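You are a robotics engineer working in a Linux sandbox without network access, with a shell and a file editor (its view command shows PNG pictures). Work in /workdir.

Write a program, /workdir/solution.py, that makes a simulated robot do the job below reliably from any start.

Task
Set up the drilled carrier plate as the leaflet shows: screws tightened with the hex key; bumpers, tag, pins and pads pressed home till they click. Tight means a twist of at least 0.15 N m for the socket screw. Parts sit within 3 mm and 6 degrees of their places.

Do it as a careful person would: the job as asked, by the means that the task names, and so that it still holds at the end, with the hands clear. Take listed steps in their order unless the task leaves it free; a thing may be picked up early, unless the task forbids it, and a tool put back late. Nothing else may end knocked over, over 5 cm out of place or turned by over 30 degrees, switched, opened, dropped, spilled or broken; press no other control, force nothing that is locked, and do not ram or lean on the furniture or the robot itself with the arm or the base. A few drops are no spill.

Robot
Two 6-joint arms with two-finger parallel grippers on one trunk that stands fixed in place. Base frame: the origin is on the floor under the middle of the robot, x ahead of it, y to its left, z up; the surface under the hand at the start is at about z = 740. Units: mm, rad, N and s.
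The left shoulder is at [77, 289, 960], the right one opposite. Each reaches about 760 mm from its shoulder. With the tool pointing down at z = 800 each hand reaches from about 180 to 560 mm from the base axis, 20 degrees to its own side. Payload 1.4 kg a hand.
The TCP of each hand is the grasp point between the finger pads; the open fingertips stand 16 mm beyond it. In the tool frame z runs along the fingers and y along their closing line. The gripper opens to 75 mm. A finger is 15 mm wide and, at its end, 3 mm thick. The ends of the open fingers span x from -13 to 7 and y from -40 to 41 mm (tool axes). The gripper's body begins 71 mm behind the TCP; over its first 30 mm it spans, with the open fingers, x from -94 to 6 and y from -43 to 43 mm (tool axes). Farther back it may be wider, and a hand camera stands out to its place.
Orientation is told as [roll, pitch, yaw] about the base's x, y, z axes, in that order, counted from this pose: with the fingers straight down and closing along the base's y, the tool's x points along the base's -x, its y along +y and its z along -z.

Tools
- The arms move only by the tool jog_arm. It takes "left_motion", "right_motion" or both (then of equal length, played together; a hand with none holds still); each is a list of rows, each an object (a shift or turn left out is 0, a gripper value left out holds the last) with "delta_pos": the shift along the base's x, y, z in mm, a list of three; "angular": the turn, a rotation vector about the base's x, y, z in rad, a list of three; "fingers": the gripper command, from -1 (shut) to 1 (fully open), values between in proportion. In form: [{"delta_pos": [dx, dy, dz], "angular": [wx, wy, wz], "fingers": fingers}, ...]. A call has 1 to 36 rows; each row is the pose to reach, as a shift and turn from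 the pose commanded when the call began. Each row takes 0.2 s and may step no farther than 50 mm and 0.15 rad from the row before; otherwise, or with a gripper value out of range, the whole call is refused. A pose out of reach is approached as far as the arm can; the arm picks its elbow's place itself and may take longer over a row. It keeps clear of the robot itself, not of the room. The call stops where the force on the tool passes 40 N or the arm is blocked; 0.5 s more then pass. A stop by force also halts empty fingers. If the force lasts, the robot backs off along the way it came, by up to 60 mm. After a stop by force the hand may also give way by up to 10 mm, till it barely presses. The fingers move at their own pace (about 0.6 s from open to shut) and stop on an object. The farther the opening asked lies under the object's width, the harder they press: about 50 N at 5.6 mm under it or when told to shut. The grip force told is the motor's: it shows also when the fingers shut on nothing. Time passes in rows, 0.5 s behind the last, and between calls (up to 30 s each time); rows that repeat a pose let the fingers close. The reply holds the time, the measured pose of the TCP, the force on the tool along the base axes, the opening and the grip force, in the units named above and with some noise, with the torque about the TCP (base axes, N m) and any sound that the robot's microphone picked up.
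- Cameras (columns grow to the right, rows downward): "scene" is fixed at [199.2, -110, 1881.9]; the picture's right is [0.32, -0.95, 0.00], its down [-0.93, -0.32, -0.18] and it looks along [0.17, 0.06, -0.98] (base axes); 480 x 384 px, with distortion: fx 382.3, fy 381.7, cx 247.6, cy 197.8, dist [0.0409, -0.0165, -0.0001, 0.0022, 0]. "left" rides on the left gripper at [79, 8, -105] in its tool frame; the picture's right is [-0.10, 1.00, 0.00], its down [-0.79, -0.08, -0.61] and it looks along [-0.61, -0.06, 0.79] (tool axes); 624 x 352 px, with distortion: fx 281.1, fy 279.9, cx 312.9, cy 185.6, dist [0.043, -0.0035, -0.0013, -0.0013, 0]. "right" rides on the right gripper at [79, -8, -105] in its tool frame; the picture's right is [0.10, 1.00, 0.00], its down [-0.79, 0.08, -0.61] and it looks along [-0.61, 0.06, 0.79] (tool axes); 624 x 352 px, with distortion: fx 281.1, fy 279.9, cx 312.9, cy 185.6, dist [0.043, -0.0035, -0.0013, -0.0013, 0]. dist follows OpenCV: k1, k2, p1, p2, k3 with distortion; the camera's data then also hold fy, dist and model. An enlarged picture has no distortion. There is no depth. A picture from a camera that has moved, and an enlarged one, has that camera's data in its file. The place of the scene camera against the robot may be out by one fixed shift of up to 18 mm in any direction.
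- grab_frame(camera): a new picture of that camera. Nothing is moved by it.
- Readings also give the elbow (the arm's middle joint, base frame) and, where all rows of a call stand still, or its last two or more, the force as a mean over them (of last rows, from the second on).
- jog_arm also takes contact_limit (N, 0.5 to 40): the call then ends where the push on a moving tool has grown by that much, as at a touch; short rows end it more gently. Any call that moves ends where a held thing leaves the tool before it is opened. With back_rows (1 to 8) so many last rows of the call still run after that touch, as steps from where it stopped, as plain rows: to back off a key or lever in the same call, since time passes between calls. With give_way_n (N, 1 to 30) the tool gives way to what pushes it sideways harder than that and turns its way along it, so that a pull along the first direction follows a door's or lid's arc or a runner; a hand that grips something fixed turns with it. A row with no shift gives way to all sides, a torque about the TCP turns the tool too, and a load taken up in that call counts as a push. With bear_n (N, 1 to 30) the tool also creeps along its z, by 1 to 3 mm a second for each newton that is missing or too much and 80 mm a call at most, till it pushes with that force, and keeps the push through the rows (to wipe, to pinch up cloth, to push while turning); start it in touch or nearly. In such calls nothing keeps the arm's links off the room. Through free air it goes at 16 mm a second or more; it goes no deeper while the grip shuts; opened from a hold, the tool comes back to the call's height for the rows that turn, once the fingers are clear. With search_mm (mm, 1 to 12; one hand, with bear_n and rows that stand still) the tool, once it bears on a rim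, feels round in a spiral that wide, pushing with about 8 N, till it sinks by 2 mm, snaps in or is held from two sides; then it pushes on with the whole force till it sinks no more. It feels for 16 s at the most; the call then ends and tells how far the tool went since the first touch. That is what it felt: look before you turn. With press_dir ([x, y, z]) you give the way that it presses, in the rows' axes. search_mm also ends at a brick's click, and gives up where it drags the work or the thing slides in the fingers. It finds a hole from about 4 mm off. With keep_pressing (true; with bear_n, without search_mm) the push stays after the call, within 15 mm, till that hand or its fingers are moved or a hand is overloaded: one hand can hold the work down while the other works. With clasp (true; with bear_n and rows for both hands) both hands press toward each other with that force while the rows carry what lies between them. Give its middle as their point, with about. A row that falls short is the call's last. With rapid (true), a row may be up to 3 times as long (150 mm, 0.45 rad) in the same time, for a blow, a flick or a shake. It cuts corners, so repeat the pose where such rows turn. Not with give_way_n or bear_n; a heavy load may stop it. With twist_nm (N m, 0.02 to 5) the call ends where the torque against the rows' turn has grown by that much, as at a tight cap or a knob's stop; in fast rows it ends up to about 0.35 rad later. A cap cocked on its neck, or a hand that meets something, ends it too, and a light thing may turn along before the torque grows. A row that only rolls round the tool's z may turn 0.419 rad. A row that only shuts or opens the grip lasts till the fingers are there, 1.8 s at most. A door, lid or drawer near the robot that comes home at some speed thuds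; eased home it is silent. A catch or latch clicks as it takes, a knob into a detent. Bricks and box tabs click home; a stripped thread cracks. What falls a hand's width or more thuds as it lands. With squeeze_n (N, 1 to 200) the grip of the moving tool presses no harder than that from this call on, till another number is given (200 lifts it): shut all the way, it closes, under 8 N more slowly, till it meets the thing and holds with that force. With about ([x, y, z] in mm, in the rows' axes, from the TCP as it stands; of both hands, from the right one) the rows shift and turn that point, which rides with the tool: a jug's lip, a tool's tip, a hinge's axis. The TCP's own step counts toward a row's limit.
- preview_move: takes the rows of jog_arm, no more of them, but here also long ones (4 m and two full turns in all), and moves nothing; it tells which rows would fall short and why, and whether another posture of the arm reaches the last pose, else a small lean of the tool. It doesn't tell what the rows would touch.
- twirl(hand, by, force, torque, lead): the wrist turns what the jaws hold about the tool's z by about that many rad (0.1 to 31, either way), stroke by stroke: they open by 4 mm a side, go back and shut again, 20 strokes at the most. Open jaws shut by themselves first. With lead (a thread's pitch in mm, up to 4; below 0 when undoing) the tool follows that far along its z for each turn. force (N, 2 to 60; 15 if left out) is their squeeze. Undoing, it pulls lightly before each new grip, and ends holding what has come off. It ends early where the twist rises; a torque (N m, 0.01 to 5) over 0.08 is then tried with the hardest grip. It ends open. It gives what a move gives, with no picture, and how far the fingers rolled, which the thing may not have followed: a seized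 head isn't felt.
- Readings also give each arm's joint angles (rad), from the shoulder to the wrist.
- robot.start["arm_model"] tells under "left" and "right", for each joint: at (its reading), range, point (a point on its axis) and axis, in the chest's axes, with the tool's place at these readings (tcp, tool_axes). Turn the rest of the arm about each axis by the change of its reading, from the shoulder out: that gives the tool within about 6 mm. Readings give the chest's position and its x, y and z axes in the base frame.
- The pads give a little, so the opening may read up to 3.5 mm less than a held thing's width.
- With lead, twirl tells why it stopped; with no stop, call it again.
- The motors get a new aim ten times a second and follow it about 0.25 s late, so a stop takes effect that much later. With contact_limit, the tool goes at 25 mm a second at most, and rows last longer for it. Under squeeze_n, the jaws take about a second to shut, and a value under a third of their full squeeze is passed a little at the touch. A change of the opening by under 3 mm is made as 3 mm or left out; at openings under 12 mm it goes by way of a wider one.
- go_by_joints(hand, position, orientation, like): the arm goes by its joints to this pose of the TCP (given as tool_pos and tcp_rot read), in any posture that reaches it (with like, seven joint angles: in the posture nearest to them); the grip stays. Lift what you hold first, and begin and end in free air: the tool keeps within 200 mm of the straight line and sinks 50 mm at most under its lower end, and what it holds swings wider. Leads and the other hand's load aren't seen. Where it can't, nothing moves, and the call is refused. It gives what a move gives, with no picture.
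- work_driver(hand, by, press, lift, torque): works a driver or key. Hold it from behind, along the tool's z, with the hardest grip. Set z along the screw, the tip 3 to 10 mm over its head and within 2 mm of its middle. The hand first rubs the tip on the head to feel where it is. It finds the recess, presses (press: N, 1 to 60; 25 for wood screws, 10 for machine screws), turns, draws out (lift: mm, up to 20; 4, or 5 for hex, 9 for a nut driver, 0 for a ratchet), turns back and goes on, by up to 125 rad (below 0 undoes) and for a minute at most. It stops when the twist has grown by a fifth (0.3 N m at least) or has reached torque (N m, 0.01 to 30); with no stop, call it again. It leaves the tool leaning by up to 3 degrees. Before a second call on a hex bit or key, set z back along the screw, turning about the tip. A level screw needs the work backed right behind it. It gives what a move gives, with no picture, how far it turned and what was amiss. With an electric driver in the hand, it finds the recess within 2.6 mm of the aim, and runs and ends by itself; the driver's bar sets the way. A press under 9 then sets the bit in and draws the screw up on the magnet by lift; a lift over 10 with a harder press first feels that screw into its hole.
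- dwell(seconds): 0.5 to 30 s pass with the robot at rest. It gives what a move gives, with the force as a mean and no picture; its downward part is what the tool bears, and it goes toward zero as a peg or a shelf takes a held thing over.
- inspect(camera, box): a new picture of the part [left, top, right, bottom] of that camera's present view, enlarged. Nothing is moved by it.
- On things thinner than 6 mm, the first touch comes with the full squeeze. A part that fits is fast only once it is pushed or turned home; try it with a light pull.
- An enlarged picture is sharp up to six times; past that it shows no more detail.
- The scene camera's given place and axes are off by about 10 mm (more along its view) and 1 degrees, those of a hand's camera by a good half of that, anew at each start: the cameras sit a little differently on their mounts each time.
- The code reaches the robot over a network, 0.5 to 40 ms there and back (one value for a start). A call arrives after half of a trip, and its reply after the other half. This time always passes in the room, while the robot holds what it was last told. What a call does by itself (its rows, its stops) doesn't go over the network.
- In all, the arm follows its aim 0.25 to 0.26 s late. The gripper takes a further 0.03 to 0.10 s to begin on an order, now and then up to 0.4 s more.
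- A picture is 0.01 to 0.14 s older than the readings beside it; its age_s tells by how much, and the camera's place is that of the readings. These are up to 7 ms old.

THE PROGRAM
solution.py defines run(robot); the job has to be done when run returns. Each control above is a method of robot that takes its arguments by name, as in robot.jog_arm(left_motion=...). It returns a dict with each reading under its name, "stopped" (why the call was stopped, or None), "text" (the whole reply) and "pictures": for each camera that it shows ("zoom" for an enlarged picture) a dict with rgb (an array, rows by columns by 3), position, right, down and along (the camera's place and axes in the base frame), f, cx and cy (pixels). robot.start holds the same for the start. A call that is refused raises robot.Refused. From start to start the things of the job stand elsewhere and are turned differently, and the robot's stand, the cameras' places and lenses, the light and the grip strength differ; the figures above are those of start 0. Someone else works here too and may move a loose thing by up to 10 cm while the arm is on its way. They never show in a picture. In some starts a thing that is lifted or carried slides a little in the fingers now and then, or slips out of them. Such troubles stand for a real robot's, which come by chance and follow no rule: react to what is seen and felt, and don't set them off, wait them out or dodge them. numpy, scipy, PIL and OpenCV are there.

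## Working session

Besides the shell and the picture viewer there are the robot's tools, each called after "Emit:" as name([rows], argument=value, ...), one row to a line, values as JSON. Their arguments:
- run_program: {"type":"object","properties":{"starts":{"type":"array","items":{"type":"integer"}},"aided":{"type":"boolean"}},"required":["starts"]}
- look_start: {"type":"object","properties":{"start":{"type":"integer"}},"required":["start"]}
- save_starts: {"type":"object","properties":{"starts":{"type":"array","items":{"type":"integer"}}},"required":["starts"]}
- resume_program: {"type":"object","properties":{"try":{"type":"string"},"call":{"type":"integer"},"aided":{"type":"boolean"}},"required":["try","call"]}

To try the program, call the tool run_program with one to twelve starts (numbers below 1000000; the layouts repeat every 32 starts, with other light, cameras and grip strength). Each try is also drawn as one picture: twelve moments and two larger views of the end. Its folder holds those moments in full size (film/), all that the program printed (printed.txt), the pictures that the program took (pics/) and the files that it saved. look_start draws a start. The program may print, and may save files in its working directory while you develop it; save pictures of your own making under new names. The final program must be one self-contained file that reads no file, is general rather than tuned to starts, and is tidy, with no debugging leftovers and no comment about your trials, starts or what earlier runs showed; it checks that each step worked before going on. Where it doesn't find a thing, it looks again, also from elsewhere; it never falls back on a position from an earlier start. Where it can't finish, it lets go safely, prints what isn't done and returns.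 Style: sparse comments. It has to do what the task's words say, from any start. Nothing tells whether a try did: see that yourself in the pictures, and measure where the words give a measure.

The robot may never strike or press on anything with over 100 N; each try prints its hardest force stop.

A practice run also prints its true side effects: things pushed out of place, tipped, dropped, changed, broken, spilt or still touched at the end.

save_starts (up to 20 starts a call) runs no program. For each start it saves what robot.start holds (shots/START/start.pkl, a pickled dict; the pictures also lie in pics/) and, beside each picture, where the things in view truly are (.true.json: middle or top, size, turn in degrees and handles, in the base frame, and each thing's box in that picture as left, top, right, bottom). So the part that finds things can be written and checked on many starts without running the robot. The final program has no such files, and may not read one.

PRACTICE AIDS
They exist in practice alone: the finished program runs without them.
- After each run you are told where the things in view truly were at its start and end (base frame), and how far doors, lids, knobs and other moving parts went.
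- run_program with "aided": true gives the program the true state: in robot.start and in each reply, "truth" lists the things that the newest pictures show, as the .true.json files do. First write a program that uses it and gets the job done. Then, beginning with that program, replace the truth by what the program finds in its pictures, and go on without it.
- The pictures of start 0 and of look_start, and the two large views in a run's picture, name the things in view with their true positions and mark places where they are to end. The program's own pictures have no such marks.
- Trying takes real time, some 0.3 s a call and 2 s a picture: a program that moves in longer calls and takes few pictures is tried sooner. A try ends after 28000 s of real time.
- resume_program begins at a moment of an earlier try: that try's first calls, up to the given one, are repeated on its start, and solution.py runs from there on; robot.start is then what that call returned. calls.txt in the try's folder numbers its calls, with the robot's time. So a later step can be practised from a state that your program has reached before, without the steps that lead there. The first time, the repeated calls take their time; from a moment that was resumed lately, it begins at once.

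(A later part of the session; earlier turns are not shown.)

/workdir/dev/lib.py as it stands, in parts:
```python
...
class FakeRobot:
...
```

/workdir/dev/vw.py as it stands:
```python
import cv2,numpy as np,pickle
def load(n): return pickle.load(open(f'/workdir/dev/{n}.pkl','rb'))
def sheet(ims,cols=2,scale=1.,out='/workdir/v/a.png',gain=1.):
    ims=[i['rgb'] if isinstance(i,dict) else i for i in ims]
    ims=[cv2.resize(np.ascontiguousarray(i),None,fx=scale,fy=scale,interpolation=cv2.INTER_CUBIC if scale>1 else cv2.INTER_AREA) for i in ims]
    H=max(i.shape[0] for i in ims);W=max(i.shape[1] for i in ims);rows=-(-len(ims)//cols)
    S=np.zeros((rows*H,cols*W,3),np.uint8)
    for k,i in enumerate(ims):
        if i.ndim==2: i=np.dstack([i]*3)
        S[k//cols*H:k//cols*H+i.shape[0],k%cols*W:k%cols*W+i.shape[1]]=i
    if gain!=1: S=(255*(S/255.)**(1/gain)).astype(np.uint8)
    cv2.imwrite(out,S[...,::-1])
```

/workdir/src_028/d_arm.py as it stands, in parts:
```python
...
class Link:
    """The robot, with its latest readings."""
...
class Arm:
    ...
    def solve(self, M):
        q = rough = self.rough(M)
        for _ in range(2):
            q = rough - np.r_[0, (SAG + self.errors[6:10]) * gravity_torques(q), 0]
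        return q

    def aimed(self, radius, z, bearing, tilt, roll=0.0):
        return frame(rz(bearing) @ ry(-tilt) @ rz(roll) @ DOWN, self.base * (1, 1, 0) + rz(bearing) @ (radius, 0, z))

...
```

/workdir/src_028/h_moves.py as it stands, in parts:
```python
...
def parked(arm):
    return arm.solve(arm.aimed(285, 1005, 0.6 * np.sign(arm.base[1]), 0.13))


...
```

Emit:
run_program(starts=[97,99,101,103,105,106,107,111,112,116,120,122])

```text
start 97: the program ran to its end; ended at 2310 s after 1263 calls; force stops 0; side effects: none; picture: runs/028_start97/film.png
truly, at the start (base frame, mm): tall rest post middle [346.0, 155.0, 776.0], turned 49.0 degrees; tall rest post middle [630.0, 102.0, 776.0], turned 17.0 degrees; short rest post middle [634.0, 42.0, 766.0], turned -161.0 degrees; short rest post middle [329.0, -52.0, 766.0], turned -28.0 degrees; end guide middle [589.0, -251.0, 749.0], turned 69.0 degrees; end guide middle [715.0, -405.0, 749.0], turned -98.0 degrees; rest pad middle [638.0, -349.0, 747.0], turned 13.0 degrees; rest pad middle [358.0, -150.0, 747.0], turned -36.0 degrees; rest pad middle [479.0, -446.0, 755.0], turned 80.0 degrees; rest pad middle [318.0, -374.0, 747.0], turned -8.0 degrees; thin locating pin middle [484.0, 213.0, 792.0], turned -91.0 degrees; thick locating pin middle [427.0, 357.0, 752.0], turned 14.0 degrees; round data tag middle [467.0, 418.0, 751.0], turned -27.0 degrees; corner bumper middle [688.0, -343.0, 749.0], turned -42.0 degrees; corner bumper middle [331.0, -316.0, 749.0], turned 161.0 degrees; corner bumper middle [460.0, -571.0, 749.0], turned 93.0 degrees
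truly, at the end (base frame, mm): tall rest post middle [346.0, 155.0, 776.0], turned 49.0 degrees; tall rest post middle [630.0, 102.0, 776.0], turned 17.0 degrees; short rest post middle [452.0, 30.0, 781.0], turned -145.0 degrees; short rest post middle [171.0, -71.0, 56.0], turned -19.0 degrees; end guide middle [500.0, -174.0, 777.0], turned -90.0 degrees; end guide middle [499.0, 74.0, 777.0], turned 90.0 degrees; rest pad middle [638.0, -349.0, 747.0], turned 13.0 degrees; rest pad middle [358.0, -150.0, 747.0], turned -36.0 degrees; rest pad middle [479.0, -446.0, 755.0], turned 80.0 degrees; rest pad middle [318.0, -374.0, 747.0], turned -8.0 degrees; thin locating pin middle [354.0, -5.0, 785.0], turned -2.0 degrees; thick locating pin middle [503.0, -90.0, 799.0], turned 141.0 degrees; round data tag middle [447.0, -24.0, 770.0], turned 139.0 degrees; corner bumper middle [569.0, 84.0, 777.0], turned -12.0 degrees; corner bumper middle [430.0, -184.0, 777.0], turned 163.0 degrees; corner bumper middle [570.0, -184.0, 777.0], turned 120.0 degrees
survey t 162 []
the hex key is not where it was
the key block is not seen
the key block is not seen
the key block is not seen
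the key block is not seen
Not done: the hex key is not back in its block.
the tag is not where it was
no thin pin can be brought to its place
no thin pin can be brought to its place
no thin pin can be brought to its place
no thin pin can be brought to its place
no thin pin can be brought to its place
no gold post can be brought to its place
no gold post can be brought to its place
ABORT
t 2310 calls 1263 cpu 233

start 99: the program ran to its end; ended at 1986 s after 1220 calls; force stops 0; side effects: setup key on the floor; picture: runs/028_start99/film.png
truly, at the start (base frame, mm): tall rest post middle [481.0, 454.0, 776.0], turned 47.0 degrees; tall rest post middle [671.0, 17.0, 776.0], turned 165.0 degrees; short rest post middle [388.0, 455.0, 766.0], turned 85.0 degrees; short rest post middle [658.0, 90.0, 766.0], turned -135.0 degrees; end guide middle [336.0, -87.0, 749.0], turned -8.0 degrees; end guide middle [643.0, -232.0, 749.0], turned 11.0 degrees; rest pad middle [364.0, -13.0, 747.0], turned -139.0 degrees; rest pad middle [396.0, -481.0, 747.0], turned -130.0 degrees; rest pad middle [657.0, -322.0, 747.0], turned -167.0 degrees; rest pad middle [540.0, -322.0, 747.0], turned -164.0 degrees; thin locating pin middle [455.0, 280.0, 792.0], turned -90.0 degrees; thick locating pin middle [365.0, 143.0, 752.0], turned 133.0 degrees; round data tag middle [452.0, 391.0, 751.0], turned -149.0 degrees; corner bumper middle [313.0, -247.0, 749.0], turned -26.0 degrees; corner bumper middle [660.0, -32.0, 749.0], turned 86.0 degrees; corner bumper middle [707.0, -328.0, 749.0], turned 81.0 degrees
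truly, at the end (base frame, mm): tall rest post middle [548.0, 80.0, 790.0], turned 62.0 degrees; tall rest post middle [548.0, -80.0, 790.0], turned 168.0 degrees; short rest post middle [452.0, -36.0, 781.0], turned 91.0 degrees; short rest post middle [452.0, 80.0, 781.0], turned -119.0 degrees; end guide middle [500.0, -124.0, 777.0], turned -90.0 degrees; end guide middle [500.0, 124.0, 777.0], turned 90.0 degrees; rest pad middle [452.0, 80.0, 806.0], turned -163.0 degrees; rest pad middle [452.0, -36.0, 806.0], turned -123.0 degrees; rest pad middle [548.0, 80.0, 826.0], turned -139.0 degrees; rest pad middle [548.0, -80.0, 826.0], turned -163.0 degrees; thin locating pin middle [504.0, 40.0, 799.0], turned -89.0 degrees; thick locating pin middle [504.0, -40.0, 799.0], turned 120.0 degrees; round data tag middle [448.0, 26.0, 770.0], turned -177.0 degrees; corner bumper middle [570.0, -134.0, 777.0], turned 17.0 degrees; corner bumper middle [570.0, 134.0, 777.0], turned 105.0 degrees; corner bumper middle [430.0, 134.0, 777.0], turned 126.0 degrees
survey t 151 []
the hex key does not find the hole in its block
the hex key does not find the hole in its block
the key block is not seen
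the key block is not seen
the key block is not seen
Not done: the hex key is not back in its block.
the bumper is not where it was
The plate is set up.
t 1986 calls 1220 cpu 133

start 101: the program ran to its end; ended at 2304 s after 1343 calls; force stops 0; side effects: setup post0 on the floor; setup post2 is still touched; picture: runs/028_start101/film.png
truly, at the start (base frame, mm): tall rest post middle [382.0, 91.0, 776.0], turned -12.0 degrees; tall rest post middle [390.0, 339.0, 776.0], turned 31.0 degrees; short rest post middle [664.0, 476.0, 766.0], turned 179.0 degrees; short rest post middle [387.0, 249.0, 766.0], turned 167.0 degrees; end guide middle [595.0, -388.0, 749.0], turned 110.0 degrees; end guide middle [663.0, -219.0, 749.0], turned -137.0 degrees; rest pad middle [378.0, -203.0, 747.0], turned -127.0 degrees; rest pad middle [407.0, 22.0, 747.0], turned 148.0 degrees; rest pad middle [662.0, -140.0, 747.0], turned 105.0 degrees; rest pad middle [448.0, -183.0, 755.0], turned -165.0 degrees; thin locating pin middle [505.0, 380.0, 792.0], turned -90.0 degrees; thick locating pin middle [458.0, 512.0, 752.0], turned -45.0 degrees; round data tag middle [456.0, 289.0, 750.0], turned 76.0 degrees; corner bumper middle [381.0, -112.0, 749.0], turned -19.0 degrees; corner bumper middle [696.0, 86.0, 749.0], turned 14.0 degrees; corner bumper middle [451.0, -119.0, 757.0], turned 1.0 degrees
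truly, at the end (base frame, mm): tall rest post middle [390.0, 339.0, 776.0], turned 31.0 degrees; short rest post middle [500.0, 181.0, 807.0], turned 180.0 degrees; short rest post middle [502.0, 64.0, 781.0], turned 168.0 degrees; end guide middle [549.0, -24.0, 777.0], turned -90.0 degrees; end guide middle [549.0, 224.0, 777.0], turned 90.0 degrees; rest pad middle [378.0, -203.0, 747.0], turned -127.0 degrees; rest pad middle [385.0, 2.0, 747.0], turned 113.0 degrees; rest pad middle [662.0, -140.0, 747.0], turned 105.0 degrees; rest pad middle [448.0, -183.0, 755.0], turned -165.0 degrees; thin locating pin middle [553.0, 140.0, 799.0], turned 77.0 degrees; thick locating pin middle [553.0, 61.0, 799.0], turned -8.0 degrees; round data tag middle [497.0, 126.0, 770.0], turned 79.0 degrees; corner bumper middle [479.0, 234.0, 777.0], turned -65.0 degrees; corner bumper middle [619.0, 234.0, 777.0], turned 29.0 degrees; corner bumper middle [480.0, -34.0, 777.0], turned -43.0 degrees; corner bumper middle [620.0, -34.0, 777.0], turned -19.0 degrees
survey t 151 []
the hex key does not find the hole in its block
the hex key does not find the hole in its block
the hex key does not find the hole in its block
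the hex key does not find the hole in its block
the hex key does not find the hole in its block
Not done: the hex key is not back in its block.
stopped in row 6 (left hand): the held thing left the tool; the commanded pose is now the measured one
ABORT
t 2304 calls 1343 cpu 160

start 103: the program ran to its end; ended at 2303 s after 1244 calls; force stops 0; side effects: setup post1 on the floor; picture: runs/028_start103/film.png
truly, at the start (base frame, mm): tall rest post middle [586.0, 387.0, 776.0], turned 1.0 degrees; tall rest post middle [331.0, 428.0, 776.0], turned -127.0 degrees; short rest post middle [334.0, 539.0, 766.0], turned -63.0 degrees; short rest post middle [342.0, 321.0, 766.0], turned -94.0 degrees; end guide middle [419.0, -332.0, 749.0], turned -30.0 degrees; end guide middle [570.0, -162.0, 749.0], turned 75.0 degrees; rest pad middle [621.0, -222.0, 747.0], turned -16.0 degrees; rest pad middle [327.0, 145.0, 747.0], turned -150.0 degrees; rest pad middle [336.0, 48.0, 747.0], turned -167.0 degrees; rest pad middle [656.0, -85.0, 747.0], turned 133.0 degrees; thin locating pin middle [474.0, 401.0, 792.0], turned -88.0 degrees; thick locating pin middle [477.0, 550.0, 752.0], turned -66.0 degrees; round data tag middle [382.0, 262.0, 751.0], turned 1.0 degrees; corner bumper middle [756.0, -187.0, 749.0], turned -36.0 degrees; corner bumper middle [335.0, -113.0, 749.0], turned 61.0 degrees; corner bumper middle [645.0, 14.0, 749.0], turned -129.0 degrees
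truly, at the end (base frame, mm): tall rest post middle [607.0, 309.0, 750.0], turned 82.0 degrees; short rest post middle [342.0, 321.0, 766.0], turned -94.0 degrees; end guide middle [500.0, 274.0, 777.0], turned 90.0 degrees; end guide middle [499.0, 26.0, 777.0], turned -90.0 degrees; rest pad middle [621.0, -222.0, 747.0], turned -16.0 degrees; rest pad middle [327.0, 145.0, 747.0], turned -150.0 degrees; rest pad middle [336.0, 48.0, 747.0], turned -167.0 degrees; rest pad middle [656.0, -85.0, 747.0], turned 133.0 degrees; thin locating pin middle [408.0, 424.0, 792.0], turned -132.0 degrees; thick locating pin middle [477.0, 550.0, 752.0], turned -66.0 degrees; round data tag middle [448.0, 176.0, 770.0], turned 93.0 degrees; corner bumper middle [570.0, 284.0, 777.0], turned -18.0 degrees; corner bumper middle [430.0, 284.0, 777.0], turned 41.0 degrees; corner bumper middle [569.0, 16.0, 777.0], turned -144.0 degrees; corner bumper middle [429.0, 16.0, 777.0], turned 135.0 degrees; socket screw middle [500.0, 279.0, 777.0], turned -35.0 degrees
survey t 172 []
stopped in row 5 (left hand): the held thing left the tool; the commanded pose is now the measured one
a straight move leaves the reach of the arm
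the hex key does not find the hole in its block
the tag is not where it was
the thin pin is not where it was
the thin pin is not where it was
no thin pin can be brought to its place
no thin pin can be brought to its place
ABORT
t 2303 calls 1244 cpu 253

start 105: the program ran to its end; ended at 1789 s after 1124 calls; force stops 0; side effects: none; picture: runs/028_start105/film.png
truly, at the start (base frame, mm): tall rest post middle [280.0, 471.0, 776.0], turned 140.0 degrees; tall rest post middle [235.0, 396.0, 776.0], turned 166.0 degrees; short rest post middle [232.0, 147.0, 766.0], turned -101.0 degrees; short rest post middle [349.0, 503.0, 766.0], turned -94.0 degrees; end guide middle [495.0, -137.0, 749.0], turned -94.0 degrees; end guide middle [484.0, -436.0, 749.0], turned -25.0 degrees; rest pad middle [244.0, 69.0, 747.0], turned -35.0 degrees; rest pad middle [216.0, -14.0, 747.0], turned -96.0 degrees; rest pad middle [461.0, -201.0, 747.0], turned 78.0 degrees; rest pad middle [232.0, -238.0, 747.0], turned 80.0 degrees; thin locating pin middle [355.0, 330.0, 792.0], turned -90.0 degrees; thick locating pin middle [210.0, 301.0, 752.0], turned 135.0 degrees; round data tag middle [300.0, 239.0, 750.0], turned 133.0 degrees; corner bumper middle [227.0, -172.0, 749.0], turned 82.0 degrees; corner bumper middle [323.0, -435.0, 749.0], turned 138.0 degrees; corner bumper middle [215.0, -370.0, 749.0], turned -80.0 degrees
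truly, at the end (base frame, mm): tall rest post middle [448.0, -30.0, 790.0], turned 127.0 degrees; tall rest post middle [447.0, 130.0, 790.0], turned 166.0 degrees; short rest post middle [351.0, 130.0, 781.0], turned -41.0 degrees; short rest post middle [352.0, 14.0, 781.0], turned -95.0 degrees; end guide middle [399.0, 174.0, 777.0], turned 90.0 degrees; end guide middle [400.0, -74.0, 777.0], turned -90.0 degrees; rest pad middle [351.0, 130.0, 806.0], turned 10.0 degrees; rest pad middle [447.0, 130.0, 826.0], turned -51.0 degrees; rest pad middle [448.0, -30.0, 826.0], turned 18.0 degrees; rest pad middle [352.0, 14.0, 806.0], turned 91.0 degrees; thin locating pin middle [404.0, 90.0, 799.0], turned -90.0 degrees; thick locating pin middle [403.0, 10.0, 799.0], turned 89.0 degrees; round data tag middle [273.0, 104.0, 750.0], turned 133.0 degrees; corner bumper middle [470.0, -84.0, 777.0], turned 8.0 degrees; corner bumper middle [330.0, 184.0, 777.0], turned -117.0 degrees; corner bumper middle [330.0, -84.0, 777.0], turned -75.0 degrees
survey t 241 []
the end guide has turned in the fingers
the arm fell short
the arm fell short
the arm fell short
the arm fell short
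the arm fell short
the bumper is not where it was
the arm fell short
Not done: tag at tag.
t 1789 calls 1124 cpu 148

start 106: the program ran to its end; ended at 1611 s after 1143 calls; force stops 0; side effects: none; picture: runs/028_start106/film.png
truly, at the start (base frame, mm): tall rest post middle [274.0, 504.0, 776.0], turned 168.0 degrees; tall rest post middle [558.0, 154.0, 776.0], turned 11.0 degrees; short rest post middle [250.0, 326.0, 766.0], turned 68.0 degrees; short rest post middle [422.0, 491.0, 750.0], turned -5.0 degrees; end guide middle [525.0, -153.0, 749.0], turned 168.0 degrees; end guide middle [546.0, -305.0, 749.0], turned 139.0 degrees; rest pad middle [525.0, 49.0, 747.0], turned -92.0 degrees; rest pad middle [452.0, -95.0, 747.0], turned -24.0 degrees; rest pad middle [453.0, -153.0, 747.0], turned -127.0 degrees; rest pad middle [236.0, -279.0, 747.0], turned -130.0 degrees; thin locating pin middle [377.0, 375.0, 792.0], turned -94.0 degrees; thick locating pin middle [254.0, 230.0, 752.0], turned -46.0 degrees; round data tag middle [400.0, 524.0, 751.0], turned -79.0 degrees; corner bumper middle [253.0, -224.0, 749.0], turned 31.0 degrees; corner bumper middle [339.0, -176.0, 757.0], turned 149.0 degrees; corner bumper middle [304.0, -415.0, 749.0], turned 156.0 degrees
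truly, at the end (base frame, mm): tall rest post middle [448.0, 180.0, 790.0], turned 167.0 degrees; tall rest post middle [448.0, 20.0, 790.0], turned -5.0 degrees; short rest post middle [352.0, 180.0, 781.0], turned 128.0 degrees; end guide middle [400.0, 224.0, 777.0], turned 90.0 degrees; end guide middle [400.0, -24.0, 777.0], turned -90.0 degrees; rest pad middle [448.0, 180.0, 826.0], turned -107.0 degrees; rest pad middle [352.0, 180.0, 806.0], turned -11.0 degrees; rest pad middle [352.0, 64.0, 806.0], turned -127.0 degrees; rest pad middle [448.0, 20.0, 826.0], turned 170.0 degrees; thin locating pin middle [404.0, 140.0, 799.0], turned -95.0 degrees; thick locating pin middle [404.0, 60.0, 799.0], turned 136.0 degrees; round data tag middle [348.0, 126.0, 770.0], turned -80.0 degrees; corner bumper middle [470.0, -34.0, 777.0], turned -31.0 degrees; corner bumper middle [330.0, -34.0, 777.0], turned 148.0 degrees; corner bumper middle [470.0, 234.0, 777.0], turned 161.0 degrees; corner bumper middle [330.0, 234.0, 777.0], turned 147.0 degrees
survey t 158 []
stopped in row 6 (right hand): the held thing left the tool; the commanded pose is now the measured one
no screw can be brought to its place
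no screw can be brought to its place
no screw can be brought to its place
no screw can be brought to its place
a straight move leaves the reach of the arm
the bumper is not where it was
the gold post does not go in at E
Not done: screw at left.
t 1611 calls 1143 cpu 129

start 107: the program ran to its end; ended at 2300 s after 1366 calls; force stops 0; side effects: none; picture: runs/028_start107/film.png
truly, at the start (base frame, mm): tall rest post middle [447.0, 449.0, 776.0], turned 164.0 degrees; tall rest post middle [518.0, 494.0, 776.0], turned 58.0 degrees; short rest post middle [404.0, 247.0, 766.0], turned -79.0 degrees; short rest post middle [620.0, 373.0, 766.0], turned 140.0 degrees; end guide middle [704.0, -219.0, 749.0], turned -113.0 degrees; end guide middle [709.0, -362.0, 749.0], turned 52.0 degrees; rest pad middle [710.0, -114.0, 747.0], turned -49.0 degrees; rest pad middle [520.0, -351.0, 755.0], turned -133.0 degrees; rest pad middle [505.0, -242.0, 755.0], turned 124.0 degrees; rest pad middle [389.0, -263.0, 747.0], turned -50.0 degrees; thin locating pin middle [524.0, 324.0, 792.0], turned -90.0 degrees; thick locating pin middle [410.0, 158.0, 752.0], turned -149.0 degrees; round data tag middle [378.0, 112.0, 751.0], turned -60.0 degrees; corner bumper middle [692.0, 10.0, 749.0], turned -47.0 degrees; corner bumper middle [561.0, -451.0, 749.0], turned -36.0 degrees; corner bumper middle [478.0, -295.0, 757.0], turned 123.0 degrees
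truly, at the end (base frame, mm): tall rest post middle [597.0, 130.0, 790.0], turned 104.0 degrees; tall rest post middle [597.0, -30.0, 790.0], turned 16.0 degrees; short rest post middle [501.0, 130.0, 781.0], turned -109.0 degrees; short rest post middle [501.0, 14.0, 781.0], turned 135.0 degrees; end guide middle [549.0, 174.0, 777.0], turned 90.0 degrees; end guide middle [550.0, -74.0, 777.0], turned -91.0 degrees; rest pad middle [710.0, -114.0, 747.0], turned -49.0 degrees; rest pad middle [520.0, -351.0, 755.0], turned -133.0 degrees; rest pad middle [505.0, -242.0, 755.0], turned 124.0 degrees; rest pad middle [389.0, -263.0, 747.0], turned -50.0 degrees; thin locating pin middle [553.0, 90.0, 799.0], turned -90.0 degrees; thick locating pin middle [553.0, 10.0, 799.0], turned 85.0 degrees; round data tag middle [497.0, 76.0, 770.0], turned -58.0 degrees; corner bumper middle [619.0, 184.0, 777.0], turned -74.0 degrees; corner bumper middle [479.0, 184.0, 777.0], turned 9.0 degrees; corner bumper middle [480.0, -84.0, 777.0], turned 89.0 degrees
survey t 205 ['MISS thin pin [524.0, 324.0, 792.0] 205', 'MISS thick pin [410.0, 158.0, 752.0] 0', 'count thick pin 0']
the hex key does not find the hole in its block
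the hex key does not find the hole in its block
the tag is not where it was
the bumper is not where it was
the black post is not where it was
ABORT
t 2300 calls 1366 cpu 196

start 111: the program ran to its end; ended at 2301 s after 1615 calls; force stops 0; side effects: none; picture: runs/028_start111/film.png
truly, at the start (base frame, mm): tall rest post middle [377.0, 245.0, 776.0], turned 160.0 degrees; tall rest post middle [361.0, -11.0, 776.0], turned 106.0 degrees; short rest post middle [542.0, 536.0, 766.0], turned 37.0 degrees; short rest post middle [561.0, 305.0, 766.0], turned -137.0 degrees; end guide middle [610.0, -106.0, 749.0], turned -87.0 degrees; end guide middle [567.0, -199.0, 749.0], turned 42.0 degrees; rest pad middle [703.0, -264.0, 747.0], turned 74.0 degrees; rest pad middle [623.0, 20.0, 747.0], turned 84.0 degrees; rest pad middle [558.0, -300.0, 747.0], turned 179.0 degrees; rest pad middle [349.0, -145.0, 747.0], turned -156.0 degrees; thin locating pin middle [455.0, 380.0, 792.0], turned -90.0 degrees; thick locating pin middle [375.0, 146.0, 752.0], turned 76.0 degrees; round data tag middle [543.0, 472.0, 751.0], turned -20.0 degrees; corner bumper middle [338.0, -97.0, 749.0], turned 172.0 degrees; corner bumper middle [663.0, -315.0, 749.0], turned -163.0 degrees; corner bumper middle [412.0, -128.0, 757.0], turned 172.0 degrees
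truly, at the end (base frame, mm): tall rest post middle [377.0, 245.0, 776.0], turned 160.0 degrees; tall rest post middle [361.0, -11.0, 776.0], turned 106.0 degrees; short rest post middle [542.0, 536.0, 766.0], turned 37.0 degrees; short rest post middle [561.0, 305.0, 766.0], turned -137.0 degrees; end guide middle [499.0, -24.0, 777.0], turned -90.0 degrees; end guide middle [500.0, 224.0, 777.0], turned 90.0 degrees; rest pad middle [703.0, -264.0, 747.0], turned 74.0 degrees; rest pad middle [623.0, 20.0, 747.0], turned 84.0 degrees; rest pad middle [558.0, -300.0, 747.0], turned 179.0 degrees; rest pad middle [349.0, -145.0, 747.0], turned -156.0 degrees; thin locating pin middle [504.0, 140.0, 799.0], turned -29.0 degrees; thick locating pin middle [374.0, 150.0, 752.0], turned 165.0 degrees; round data tag middle [448.0, 126.0, 770.0], turned -49.0 degrees; corner bumper middle [430.0, 234.0, 777.0], turned 164.0 degrees; corner bumper middle [429.0, -34.0, 777.0], turned 173.0 degrees; corner bumper middle [569.0, -34.0, 777.0], turned 121.0 degrees
survey t 152 []
the screw is not where it was
no screw can be brought to its place
no screw can be brought to its place
no screw can be brought to its place
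no screw can be brought to its place
the hex key does not find the hole in its block
the hex key does not find the hole in its block
the hex key does not find the hole in its block
the hex key does not find the hole in its block
the hex key does not find the hole in its block
Not done: the hex key is not back in its block.
the bumper does not go in at corner 1
the bumper does not go in at corner 1
the bumper does not go in at corner 1
the bumper does not go in at corner 1
the bumper does not go in at corner 1
ABORT
t 2301 calls 1615 cpu 139

start 112: the program ran to its end; ended at 2301 s after 1415 calls; force stops 0; side effects: setup post0 is still touched; picture: runs/028_start112/film.png
truly, at the start (base frame, mm): tall rest post middle [442.0, 264.0, 770.0], turned 174.0 degrees; tall rest post middle [621.0, 235.0, 776.0], turned -137.0 degrees; short rest post middle [340.0, 324.0, 766.0], turned 81.0 degrees; short rest post middle [585.0, 504.0, 766.0], turned -152.0 degrees; end guide middle [683.0, 1.0, 749.0], turned -1.0 degrees; end guide middle [682.0, -138.0, 749.0], turned -14.0 degrees; rest pad middle [747.0, -318.0, 747.0], turned -109.0 degrees; rest pad middle [338.0, -42.0, 747.0], turned 9.0 degrees; rest pad middle [755.0, -137.0, 747.0], turned 33.0 degrees; rest pad middle [544.0, -320.0, 747.0], turned -63.0 degrees; thin locating pin middle [457.0, 373.0, 792.0], turned -91.0 degrees; thick locating pin middle [373.0, 529.0, 752.0], turned 34.0 degrees; round data tag middle [322.0, 140.0, 751.0], turned 65.0 degrees; corner bumper middle [572.0, -252.0, 749.0], turned -31.0 degrees; corner bumper middle [377.0, 59.0, 749.0], turned -172.0 degrees; corner bumper middle [339.0, -328.0, 749.0], turned 14.0 degrees
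truly, at the end (base frame, mm): tall rest post middle [548.0, 181.0, 803.0], turned 153.0 degrees; tall rest post middle [621.0, 235.0, 776.0], turned -137.0 degrees; short rest post middle [451.0, 64.0, 781.0], turned 81.0 degrees; short rest post middle [451.0, 180.0, 781.0], turned -152.0 degrees; end guide middle [500.0, -24.0, 777.0], turned -90.0 degrees; end guide middle [499.0, 224.0, 777.0], turned 90.0 degrees; rest pad middle [747.0, -318.0, 747.0], turned -109.0 degrees; rest pad middle [338.0, -42.0, 747.0], turned 9.0 degrees; rest pad middle [755.0, -137.0, 747.0], turned 33.0 degrees; rest pad middle [544.0, -320.0, 747.0], turned -63.0 degrees; thin locating pin middle [504.0, 140.0, 799.0], turned -26.0 degrees; thick locating pin middle [503.0, 60.0, 799.0], turned -129.0 degrees; round data tag middle [447.0, 126.0, 770.0], turned 155.0 degrees; corner bumper middle [569.0, 234.0, 777.0], turned -30.0 degrees; corner bumper middle [429.0, 234.0, 777.0], turned -37.0 degrees; corner bumper middle [430.0, -34.0, 777.0], turned 15.0 degrees
survey t 162 []
the hex key does not find the hole in its block
the hex key does not find the hole in its block
the hex key does not find the hole in its block
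the hex key does not find the hole in its block
the hex key does not find the hole in its block
Not done: the hex key is not back in its block.
ABORT
t 2301 calls 1415 cpu 152

start 116: the program ran to its end; ended at 1825 s after 1187 calls; force stops 0; side effects: none; picture: runs/028_start116/film.png
truly, at the start (base frame, mm): tall rest post middle [293.0, 468.0, 776.0], turned -164.0 degrees; tall rest post middle [471.0, 269.0, 767.0], turned -73.0 degrees; short rest post middle [294.0, 395.0, 766.0], turned -165.0 degrees; short rest post middle [403.0, 487.0, 766.0], turned -31.0 degrees; end guide middle [661.0, -157.0, 749.0], turned 60.0 degrees; end guide middle [535.0, -167.0, 749.0], turned -102.0 degrees; rest pad middle [316.0, -67.0, 747.0], turned -63.0 degrees; rest pad middle [273.0, 15.0, 747.0], turned -177.0 degrees; rest pad middle [494.0, -281.0, 747.0], turned -35.0 degrees; rest pad middle [443.0, -178.0, 755.0], turned 91.0 degrees; thin locating pin middle [405.0, 380.0, 792.0], turned -90.0 degrees; thick locating pin middle [587.0, 496.0, 752.0], turned 92.0 degrees; round data tag middle [257.0, 318.0, 751.0], turned -156.0 degrees; corner bumper middle [582.0, 172.0, 749.0], turned -11.0 degrees; corner bumper middle [652.0, -231.0, 749.0], turned -6.0 degrees; corner bumper middle [577.0, -263.0, 749.0], turned 80.0 degrees
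truly, at the end (base frame, mm): tall rest post middle [497.0, 180.0, 790.0], turned -167.0 degrees; tall rest post middle [498.0, 20.0, 790.0], turned 129.0 degrees; end guide middle [450.0, 224.0, 777.0], turned 90.0 degrees; end guide middle [450.0, -25.0, 777.0], turned -90.0 degrees; rest pad middle [402.0, 179.0, 806.0], turned -17.0 degrees; rest pad middle [497.0, 180.0, 826.0], turned -160.0 degrees; rest pad middle [498.0, 20.0, 826.0], turned -33.0 degrees; rest pad middle [402.0, 64.0, 806.0], turned 101.0 degrees; thin locating pin middle [454.0, 140.0, 799.0], turned -89.0 degrees; thick locating pin middle [454.0, 60.0, 799.0], turned 150.0 degrees; round data tag middle [398.0, 126.0, 769.0], turned -109.0 degrees; corner bumper middle [380.0, 234.0, 777.0], turned 151.0 degrees; corner bumper middle [520.0, 234.0, 777.0], turned -7.0 degrees; corner bumper middle [520.0, -34.0, 777.0], turned 81.0 degrees; corner bumper middle [380.0, -34.0, 777.0], turned 135.0 degrees; socket screw middle [450.0, 229.0, 777.0], turned 44.0 degrees
survey t 173 []
a straight move leaves the reach of the arm
the hex key is not where it was
the bumper is not where it was
the bumper is not where it was
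The plate is set up.
t 1825 calls 1187 cpu 135

start 120: the program ran to its end; ended at 2306 s after 1460 calls; force stops 0; side effects: none; picture: runs/028_start120/film.png
truly, at the start (base frame, mm): tall rest post middle [657.0, 273.0, 776.0], turned 29.0 degrees; tall rest post middle [323.0, 378.0, 776.0], turned 29.0 degrees; short rest post middle [422.0, 502.0, 766.0], turned 11.0 degrees; short rest post middle [324.0, 93.0, 766.0], turned 153.0 degrees; end guide middle [645.0, -116.0, 749.0], turned -7.0 degrees; end guide middle [601.0, -405.0, 749.0], turned -106.0 degrees; rest pad middle [576.0, -208.0, 747.0], turned 140.0 degrees; rest pad middle [363.0, 23.0, 747.0], turned 122.0 degrees; rest pad middle [371.0, -52.0, 747.0], turned 69.0 degrees; rest pad middle [426.0, -385.0, 747.0], turned 94.0 degrees; thin locating pin middle [469.0, 381.0, 792.0], turned -90.0 degrees; thick locating pin middle [355.0, 329.0, 752.0], turned 91.0 degrees; round data tag middle [351.0, 254.0, 751.0], turned -81.0 degrees; corner bumper middle [628.0, 17.0, 749.0], turned 68.0 degrees; corner bumper middle [756.0, -254.0, 749.0], turned 49.0 degrees; corner bumper middle [485.0, -389.0, 749.0], turned -10.0 degrees
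truly, at the end (base frame, mm): tall rest post middle [548.0, 20.0, 790.0], turned 14.0 degrees; tall rest post middle [548.0, 180.0, 790.0], turned 44.0 degrees; short rest post middle [452.0, 180.0, 781.0], turned -18.0 degrees; short rest post middle [452.0, 64.0, 781.0], turned 151.0 degrees; end guide middle [500.0, -24.0, 777.0], turned -90.0 degrees; end guide middle [499.0, 224.0, 777.0], turned 90.0 degrees; rest pad middle [576.0, -208.0, 747.0], turned 140.0 degrees; rest pad middle [363.0, 23.0, 747.0], turned 122.0 degrees; rest pad middle [371.0, -52.0, 747.0], turned 69.0 degrees; rest pad middle [452.0, 64.0, 806.0], turned 124.0 degrees; thin locating pin middle [504.0, 140.0, 799.0], turned -88.0 degrees; thick locating pin middle [504.0, 60.0, 799.0], turned 90.0 degrees; round data tag middle [448.0, 126.0, 770.0], turned -81.0 degrees; corner bumper middle [570.0, 234.0, 777.0], turned 98.0 degrees; corner bumper middle [430.0, 234.0, 777.0], turned 76.0 degrees; corner bumper middle [570.0, -34.0, 777.0], turned -12.0 degrees
survey t 191 []
the screw does not go in at left
stopped in row 1 (right hand): the held thing left the tool; the commanded pose is now the measured one
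the hex key does not find the hole in its block
the hex key does not find the hole in its block
the hex key does not find the hole in its block
the hex key does not find the hole in its block
the hex key does not find the hole in its block
Not done: the hex key is not back in its block.
ABORT
t 2306 calls 1460 cpu 170

start 122: the program ran to its end; ended at 13 s after 11 calls; force stops 0; side effects: none; picture: runs/028_start122/film.png
truly, at the start (base frame, mm): tall rest post middle [349.0, 427.0, 776.0], turned 6.0 degrees; tall rest post middle [320.0, 353.0, 776.0], turned -38.0 degrees; short rest post middle [363.0, 85.0, 766.0], turned -94.0 degrees; short rest post middle [337.0, 193.0, 766.0], turned -139.0 degrees; end guide middle [524.0, -435.0, 749.0], turned 93.0 degrees; end guide middle [769.0, -238.0, 749.0], turned -107.0 degrees; rest pad middle [558.0, -319.0, 747.0], turned -109.0 degrees; rest pad middle [358.0, 11.0, 747.0], turned -78.0 degrees; rest pad middle [325.0, -400.0, 747.0], turned -132.0 degrees; rest pad middle [569.0, -201.0, 747.0], turned 131.0 degrees; thin locating pin middle [474.0, 325.0, 792.0], turned -93.0 degrees; thick locating pin middle [632.0, 253.0, 752.0], turned -144.0 degrees; round data tag middle [403.0, 473.0, 751.0], turned 43.0 degrees; corner bumper middle [617.0, -136.0, 749.0], turned 155.0 degrees; corner bumper middle [663.0, 66.0, 749.0], turned 61.0 degrees; corner bumper middle [484.0, -171.0, 757.0], turned -19.0 degrees
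truly, at the end (base frame, mm): tall rest post middle [349.0, 427.0, 776.0], turned 6.0 degrees; tall rest post middle [320.0, 353.0, 776.0], turned -38.0 degrees; short rest post middle [363.0, 85.0, 766.0], turned -94.0 degrees; short rest post middle [337.0, 193.0, 766.0], turned -139.0 degrees; end guide middle [524.0, -435.0, 749.0], turned 93.0 degrees; end guide middle [769.0, -238.0, 749.0], turned -107.0 degrees; rest pad middle [558.0, -319.0, 747.0], turned -109.0 degrees; rest pad middle [358.0, 11.0, 747.0], turned -78.0 degrees; rest pad middle [325.0, -400.0, 747.0], turned -132.0 degrees; rest pad middle [569.0, -201.0, 747.0], turned 131.0 degrees; thin locating pin middle [474.0, 325.0, 792.0], turned -93.0 degrees; thick locating pin middle [632.0, 253.0, 752.0], turned -144.0 degrees; round data tag middle [403.0, 473.0, 751.0], turned 43.0 degrees; corner bumper middle [617.0, -136.0, 749.0], turned 155.0 degrees; corner bumper middle [663.0, 66.0, 749.0], turned 61.0 degrees; corner bumper middle [484.0, -171.0, 757.0], turned -19.0 degrees
Nothing is done: the arm fell short.
t 13 calls 11 cpu 1
```

```bash
cd /workdir; tail -12 runs/028_start122/log.txt | cut -c1-900; echo; grep -n "out of reach" runs/028_start105/log.txt | head -8 | cut -c1-700; grep -c "out of reach" runs/028*/log.txt
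```

```text
1 jog_arm 2.4 w3.5 c1 {'left_motion': 9} 
2 jog_arm 5.3 w3.4 c1 {'right_motion': 12} 
3 dwell 6.4 w2.2 c1 {'seconds': 0.5} 
4 grab_frame None w1.8 c1 {'camera': 'left'} 
5 inspect None w1.7 c1 {'camera': 'left', 'box': [143, 156, 299, 245]} 
6 inspect None w1.5 c1 {'camera': 'left', 'box': [327, 143, 484, 231]} 
7 jog_arm 8.8 w3.2 c1 {'left_motion': 8} 
8 grab_frame None w1.7 c1 {'camera': 'left'} 
9 jog_arm 11.0 w3.1 c1 {'left_motion': 8} 
10 grab_frame None w3.2 c1 {'camera': 'left'} 
11 jog_arm 12.6 w1.9 c1 {'left_motion': 8} left hand out of reach, approached as far as the arm can: row 5 (row 5: joint 4 at its end (1 is at the shoulder); short by 12.0 mm and 0.035 rad)

1106:579 jog_arm 1032.1 w2.8 c100 {'left_motion': 5} left hand out of reach, approached as far as the arm can: row 2 (row 2: the arm would meet the robot's body; short by 6.0 mm and 0.017 rad)
1153:603 jog_arm 1068.0 w4.1 c102 {'left_motion': 5} left hand out of reach, approached as far as the arm can: row 3 (row 3: the arm would meet the robot's body; short by 8.0 mm and 0.035 rad)
1201:628 jog_arm 1107.7 w3.2 c104 {'left_motion': 5} left hand out of reach, approached as far as the arm can: row 2 (row 2: the arm would meet the robot's body; short by 8.0 mm and 0.035 rad)
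1249:653 jog_arm 1150.2 w3.2 c106 {'left_motion': 5} left hand out of reach, approached as far as the arm can: row 2 (row 2: the arm would meet the robot's body; short by 7.0 mm and 0.017 rad)
1296:677 jog_arm 1185.7 w3.3 c108 {'left_motion': 5} left hand out of reach, approached as far as the arm can: row 2 (row 2: the arm would meet the robot's body; short by 9.0 mm and 0.035 rad)
2028:1007 jog_arm 1629.4 w2.6 c139 {'right_motion': 17} right hand out of reach, approached as far as the arm can: row 7 (row 7: the arm would meet the robot's body; short by 14.0 mm and 0.0 rad) | stops so far: 2
runs/028_start101/log.txt:0
runs/028_start103/log.txt:0
runs/028_start105/log.txt:6
runs/028_start106/log.txt:0
runs/028_start107/log.txt:0
runs/028_start111/log.txt:0
runs/028_start112/log.txt:0
runs/028_start116/log.txt:0
runs/028_start120/log.txt:0
runs/028_start122/log.txt:1
runs/028_start97/log.txt:0
runs/028_start99/log.txt:0
```

```bash
cd /workdir; cat dev/att.py | head -30; cat dev/show.py | head -40; cat dev/lg.sh; sed -n '/^def note/,/^[a-z]/p' dev/lib.py
```

```text
import sys,re,glob
"att.py RUN_start FROM TO : one line per insertion attempt"
L=open(glob.glob(f'/workdir/runs/{sys.argv[1]}*/log.txt')[0]).read().split('\n')[int(sys.argv[2])-1:int(sys.argv[3])]
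nums=lambda l:[float(x) for x in re.findall(r'-?\d+\.?\d*',l)]
f=lambda x:','.join(f'{v:.1f}' for v in x);o='';v=''
for l in L:
    x=nums(l)
    if l.startswith('[v'): v=l[2:].split()[0]
    if l.startswith(('=====','trouble','closed','pressed','seated','offered','examine','again','held up','search')): o+='\n'+l[:125]+f' v{v}'
    if l.startswith('held ') and len(x)>6: h=f'h{x[0]:.2f}/{x[1]:.0f} d{f(x[2:5])} r{x[6]:.1f}';big=max(map(abs,x[2:]))>1.2;o+=f' <{h}>'*big
    if l.startswith('plate '): p=f'p{x[0]:.2f}/{x[1]:.0f}'
    if l.startswith('hover'): o+=f'\n  v{v} {h.split()[0]} {p} n{f(x[3:5])}'
    if l.startswith('touch'): o+=f' t{f(x)}'
    if l.startswith('push') and x[0]>0: o+=f' {x[0]:.0f}:{f(x[1:4])}'
print(o)
from harness import *
"show.py RUN_start idx... [RUN_start idx...] [xSCALE] [gGAMMA] [cCOLS] [raw]"
opt=lambda c,d:next((float(a[1:]) for a in sys.argv[1:] if a[0]==c and a[1:2].isdigit()),d)
ims=[];groups=[]
for a in sys.argv[1:]:
    if '_start' in a: groups.append((a,[]))
    elif not(a[0] in 'xgc' and a[1:2].isdigit()) and a!='raw': groups[-1][1].append(a)
for run,sel in groups:
    for i,v in enumerate(kept(run)):
        if sel and str(i) not in sel and v.info[0] not in sel and v.info[1] not in sel: continue
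        items=[(KINDS[v.info[1]].shape,v.info[2])] if v.info[1] in KINDS and 'raw' not in sys.argv else []
        im=np.ascontiguousarray((255*(v.rgb/255.)**opt('g',.7)).astype('u1'))
        im=draw(v,v.pose,items,1,[(v.hand,v.tool,.5)],im=im);cv2.putText(im,f'{run[9:]}:{i} {v.info[0]}',(5,20),0,.6,(255,255,0));ims.append(im)
sheet(ims,int(opt('c',4 if len(ims)>9 else 3 if len(ims)>4 else 2)),opt('x',.6 if len(ims)>9 else .8))
#!/bin/bash
# usage: lg.sh RUN_start from to [width]
sed -n "$2,$3p" /workdir/runs/$1*/log.txt | grep -v "jog_arm.*} $\| inspect \|grab_frame\| dwell " | sed 's/np.float64//g; s/  */ /g; s/\[ /[/g; s/ \]/]/g' | cut -c1-${4:-150}
def note(*a):
    if a[0]=='land':
        m=a[1];LANDS.append(dict(name=m.name,start=a[2],free=a[3],options=a[4],goal=m.goal,side=m.side.copy(),command=m.command,motors=m.motors,joints=m.joints(),drift=m.drift.copy(),held=m.held and m.held.kind.name,unit=m.load(m.goal,1.)))
    elif a[0]=='hook': [h(*a[1:]) for h in HOOKS]
    elif a[0]=='view':
        v=a[1];v.info=a[2:];v.local=v.arm.local;VIEWS.append(None)
        if NOTEFILE[0] is not sys.stdout:
            print(f'[v{len(VIEWS)-1} {a[2]}]',file=NOTEFILE[0])
            with open('views.pk','ab') as f: pickle.dump(packed(v),f)
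    else: print(*[np.round(x,2) if isinstance(x,(float,np.ndarray)) else x for x in a],file=NOTEFILE[0],flush=True)
NOTEFILE=[sys.stdout]
```

```bash
cd /workdir; head -c 2500 runs/028_start122/calls.txt; cd dev; python - <<'E'
from lib import *
link=Link(FakeRobot(26));a=Arm(link,'left')
print(link.reply['left_joint angles'],a.goal,link.reply['chest position'])
print(parked(a))
for r,z,t,bs in SWEEPS[0]:
  for b in bs: print(a.solve(a.aimed(r,z,b,t)))
print([ (j['range']) for j in link.reply['arm_model']['left']['joints']] if 'joints' in link.reply['arm_model']['left'] else link.reply['arm_model']['left'])
E
```

```text
1 2.4 s jog_arm
2 5.3 s jog_arm
3 6.4 s dwell
4 6.4 s grab_frame
5 6.6 s inspect
6 6.6 s inspect
7 8.8 s jog_arm
8 8.9 s grab_frame
9 11.0 s jog_arm
10 11.1 s grab_frame
11 12.6 s jog_arm
[-0.457, 0.099, 0.0, 1.6, 1.435, 1.587, -0.457] [ 0.46  0.1   0.03 -0.14  0.02 -0.46] [0.0, -0.1, 960.0]
[ 0.6   0.09  0.02 -0.27 -0.   -0.  ]
[ 0.5   0.49 -0.19 -0.05  0.   -0.  ]
[ 0.05  0.49 -0.19 -0.05 -0.    0.  ]
[-0.4   0.49 -0.19 -0.05 -0.    0.  ]
[-0.85  0.49 -0.19 -0.05 -0.    0.  ]
[-0.8   0.72 -0.64 -0.22 -0.   -0.  ]
[-0.4   0.72 -0.64 -0.22  0.    0.  ]
[ 0.    0.72 -0.64 -0.22  0.   -0.  ]
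[ 0.4   0.72 -0.64 -0.22 -0.   -0.  ]
{'at': [-0.45693, 0.09913, 0.0, 1.59994, 1.43518, 1.58685, -0.45658], 'range': [[-2.58309, 3.01942], [-1.53589, 2.05949], [0.0, 0.0], [0.03491, 3.05433], [-1.53589, 1.53589], [0.03491, 3.10669], [-2.05949, 2.05949]], 'point': [[60.0, 300.0, -40.9], [78.0, 308.8, 0.0], [78.0, 308.8, 0.0], [101.4, 320.3, 262.7], [326.4, 430.9, 290.9], [362.3, 448.6, 217.2], [326.8, 431.8, 181.6]], 'axis': [[0.0, 0.0, -1.0], [-0.4412, 0.8974, 0.0], [0.0, 0.0, 0.0], [-0.4412, 0.8974, 0.0], [-0.4412, 0.8974, 0.0], [0.8974, 0.4411, 0.0074], [0.0005, -0.0177, 0.9998]], 'slides': [False, False, False, False, False, False, False], 'tcp': [282.8, 434.1, 50.6], 'tool_axes': [[-1.0, -0.0004, 0.0005], [-0.0004, 0.9998, 0.0177], [-0.0005, 0.0177, -0.9998]]}
```

```bash
cd /workdir/dev; grep -n "def follow" -A16 ../src_027/d_arm.py | tail -8; grep -n "=====\|trouble\|search" ../runs/028_start105/log.txt | sed 's/np.float64//g' | cut -c1-220 | head -50
```

```text
206-        note('land', self, start, learn, options)
207-        self.drift = self.drift + learn * np.clip(self.goal - self.joints(), -0.04, 0.04)
208-
209-    def line(self, M, step=20.0, **options):
210-        start = self.pose(self.goal)
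211-        distance, turn = gap(start, M)
212-        count = int(max(distance / 10, turn / 0.06)) + 1
213-        path = [self.solve(between(start, M, (i + 1) / count)) for i in range(count)]
120:===== left end guide [('right', False, 50, 30)] lean 30.0 2.25 t 240.7
146:trouble the end guide has turned in the fingers
149:===== right end guide [('left', False, 50, 15)] lean 15.0 3.07 t 266.2
251:===== left end guide [('right', False, 50, 0), ('left', False, 50, 0)] lean 0.0 2.95 t 329.0
337:===== right screw [('left', False, 7.8, 10), ('right', True, 13, 51)] lean 15.0 7.51 t 394.2
416:===== left screw [('left', False, 13, 38)] lean 45.0 5.91 t 452.5
1015:===== the key block hex key [] lean 14.08 0.11 t 980.5
1055:===== tag tag [('left', False, 28, 4)] lean 38.0 3.4 t 1004.7
1107:trouble the arm fell short
1117:search [348.82  74.87 778.  ] [] [('pad', array([247.87,  68.05, 746.71]), (0.9470738896531651)), ('gold post', array([236.21, 145.64, 765.99]), (0.7405721955276273))]
1118:===== tag tag [] lean 38.49 1.75 t 1048.4
1154:trouble the arm fell short
1164:search [348.42  74.8  778.  ] [] [('pad', array([247.87,  68.05, 746.71]), (0.9470738896531651)), ('gold post', array([236.21, 145.64, 765.99]), (0.7405721955276273))]
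1165:===== tag tag [] lean 38.56 1.76 t 1085.5
1202:trouble the arm fell short
1212:search [348.89  74.77 778.  ] [] [('pad', array([247.87,  68.05, 746.71]), (0.9470738896531651)), ('gold post', array([236.21, 145.64, 765.99]), (0.7405721955276273))]
1213:===== tag tag [] lean 38.55 1.76 t 1129.5
1250:trouble the arm fell short
1260:search [348.74  74.41 778.  ] [] [('pad', array([247.87,  68.05, 746.71]), (0.9470738896531651)), ('gold post', array([236.21, 145.64, 765.99]), (0.7405721955276273))]
1261:===== tag tag [] lean 38.77 1.8 t 1165.8
1297:trouble the arm fell short
1307:search [349.08  75.05 778.  ] [] [('pad', array([247.87,  68.05, 746.71]), (0.9470738896531651)), ('gold post', array([236.21, 145.64, 765.99]), (0.7405721955276273))]
1317:===== corner 4 bumper [('right', False, 28, 15)] lean 15.0 0.61 t 1220.0
1377:===== corner 2 bumper [('right', False, 28, 0)] lean 0.0 0.61 t 1257.2
1386:trouble the bumper is not where it was
1396:search [ 233.04 -172.22  750.  ] [] [('pad', array([219.68, -15.42, 746.73]), (0.97644792024654)), ('pad', array([ 236.48, -239.46,  746.72]), (0.828485138780191)), ('bumper', array([ 250.39, -124.04,  749.01]), (0.
1397:===== corner 2 bumper [('right', False, 28, 0)] lean 0.0 0.21 t 1279.0
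1454:===== corner 3 bumper [('right', False, 28, 30)] lean 30.0 2.59 t 1309.4
1527:===== corner 1 bumper [('right', False, 28, 38)] lean 38.0 2.87 t 1351.6
1641:===== thin thin pin [('left', False, 20, 0)] lean 0.0 0.07 t 1397.2
1706:===== thick thick pin [('left', False, 24, 15), ('right', True, 24, 51)] lean 15.0 4.96 t 1435.7
1790:===== D gold post [('left', False, 20, 15)] lean 15.0 0.34 t 1491.4
1848:===== E gold post [('left', False, 20, 15)] lean 15.0 0.22 t 1523.7
1908:===== A black post [('left', False, 20, 0)] lean 0.0 0.05 t 1556.3
1964:===== C black post [('left', False, 20, 15)] lean 15.0 0.24 t 1585.8
2022:===== E pad [('right', False, 24, 0)] lean 0.0 0.76 t 1617.3
2029:trouble the arm fell short
2039:search [ 190.15 -253.64  750.  ] [] [('pad', array([ 238.24, -239.23,  746.72]), (0.828485138780191))]
2040:===== E pad [('right', False, 24, 0)] lean 0.0 0.76 t 1651.7
2096:===== D pad [('left', False, 24, 0)] lean 0.0 0.93 t 1683.2
2157:===== A pad [('left', False, 24, 15)] lean 15.0 1.32 t 1721.7
2211:===== C pad [('right', False, 24, 0)] lean 0.0 0.7 t 1750.3
```

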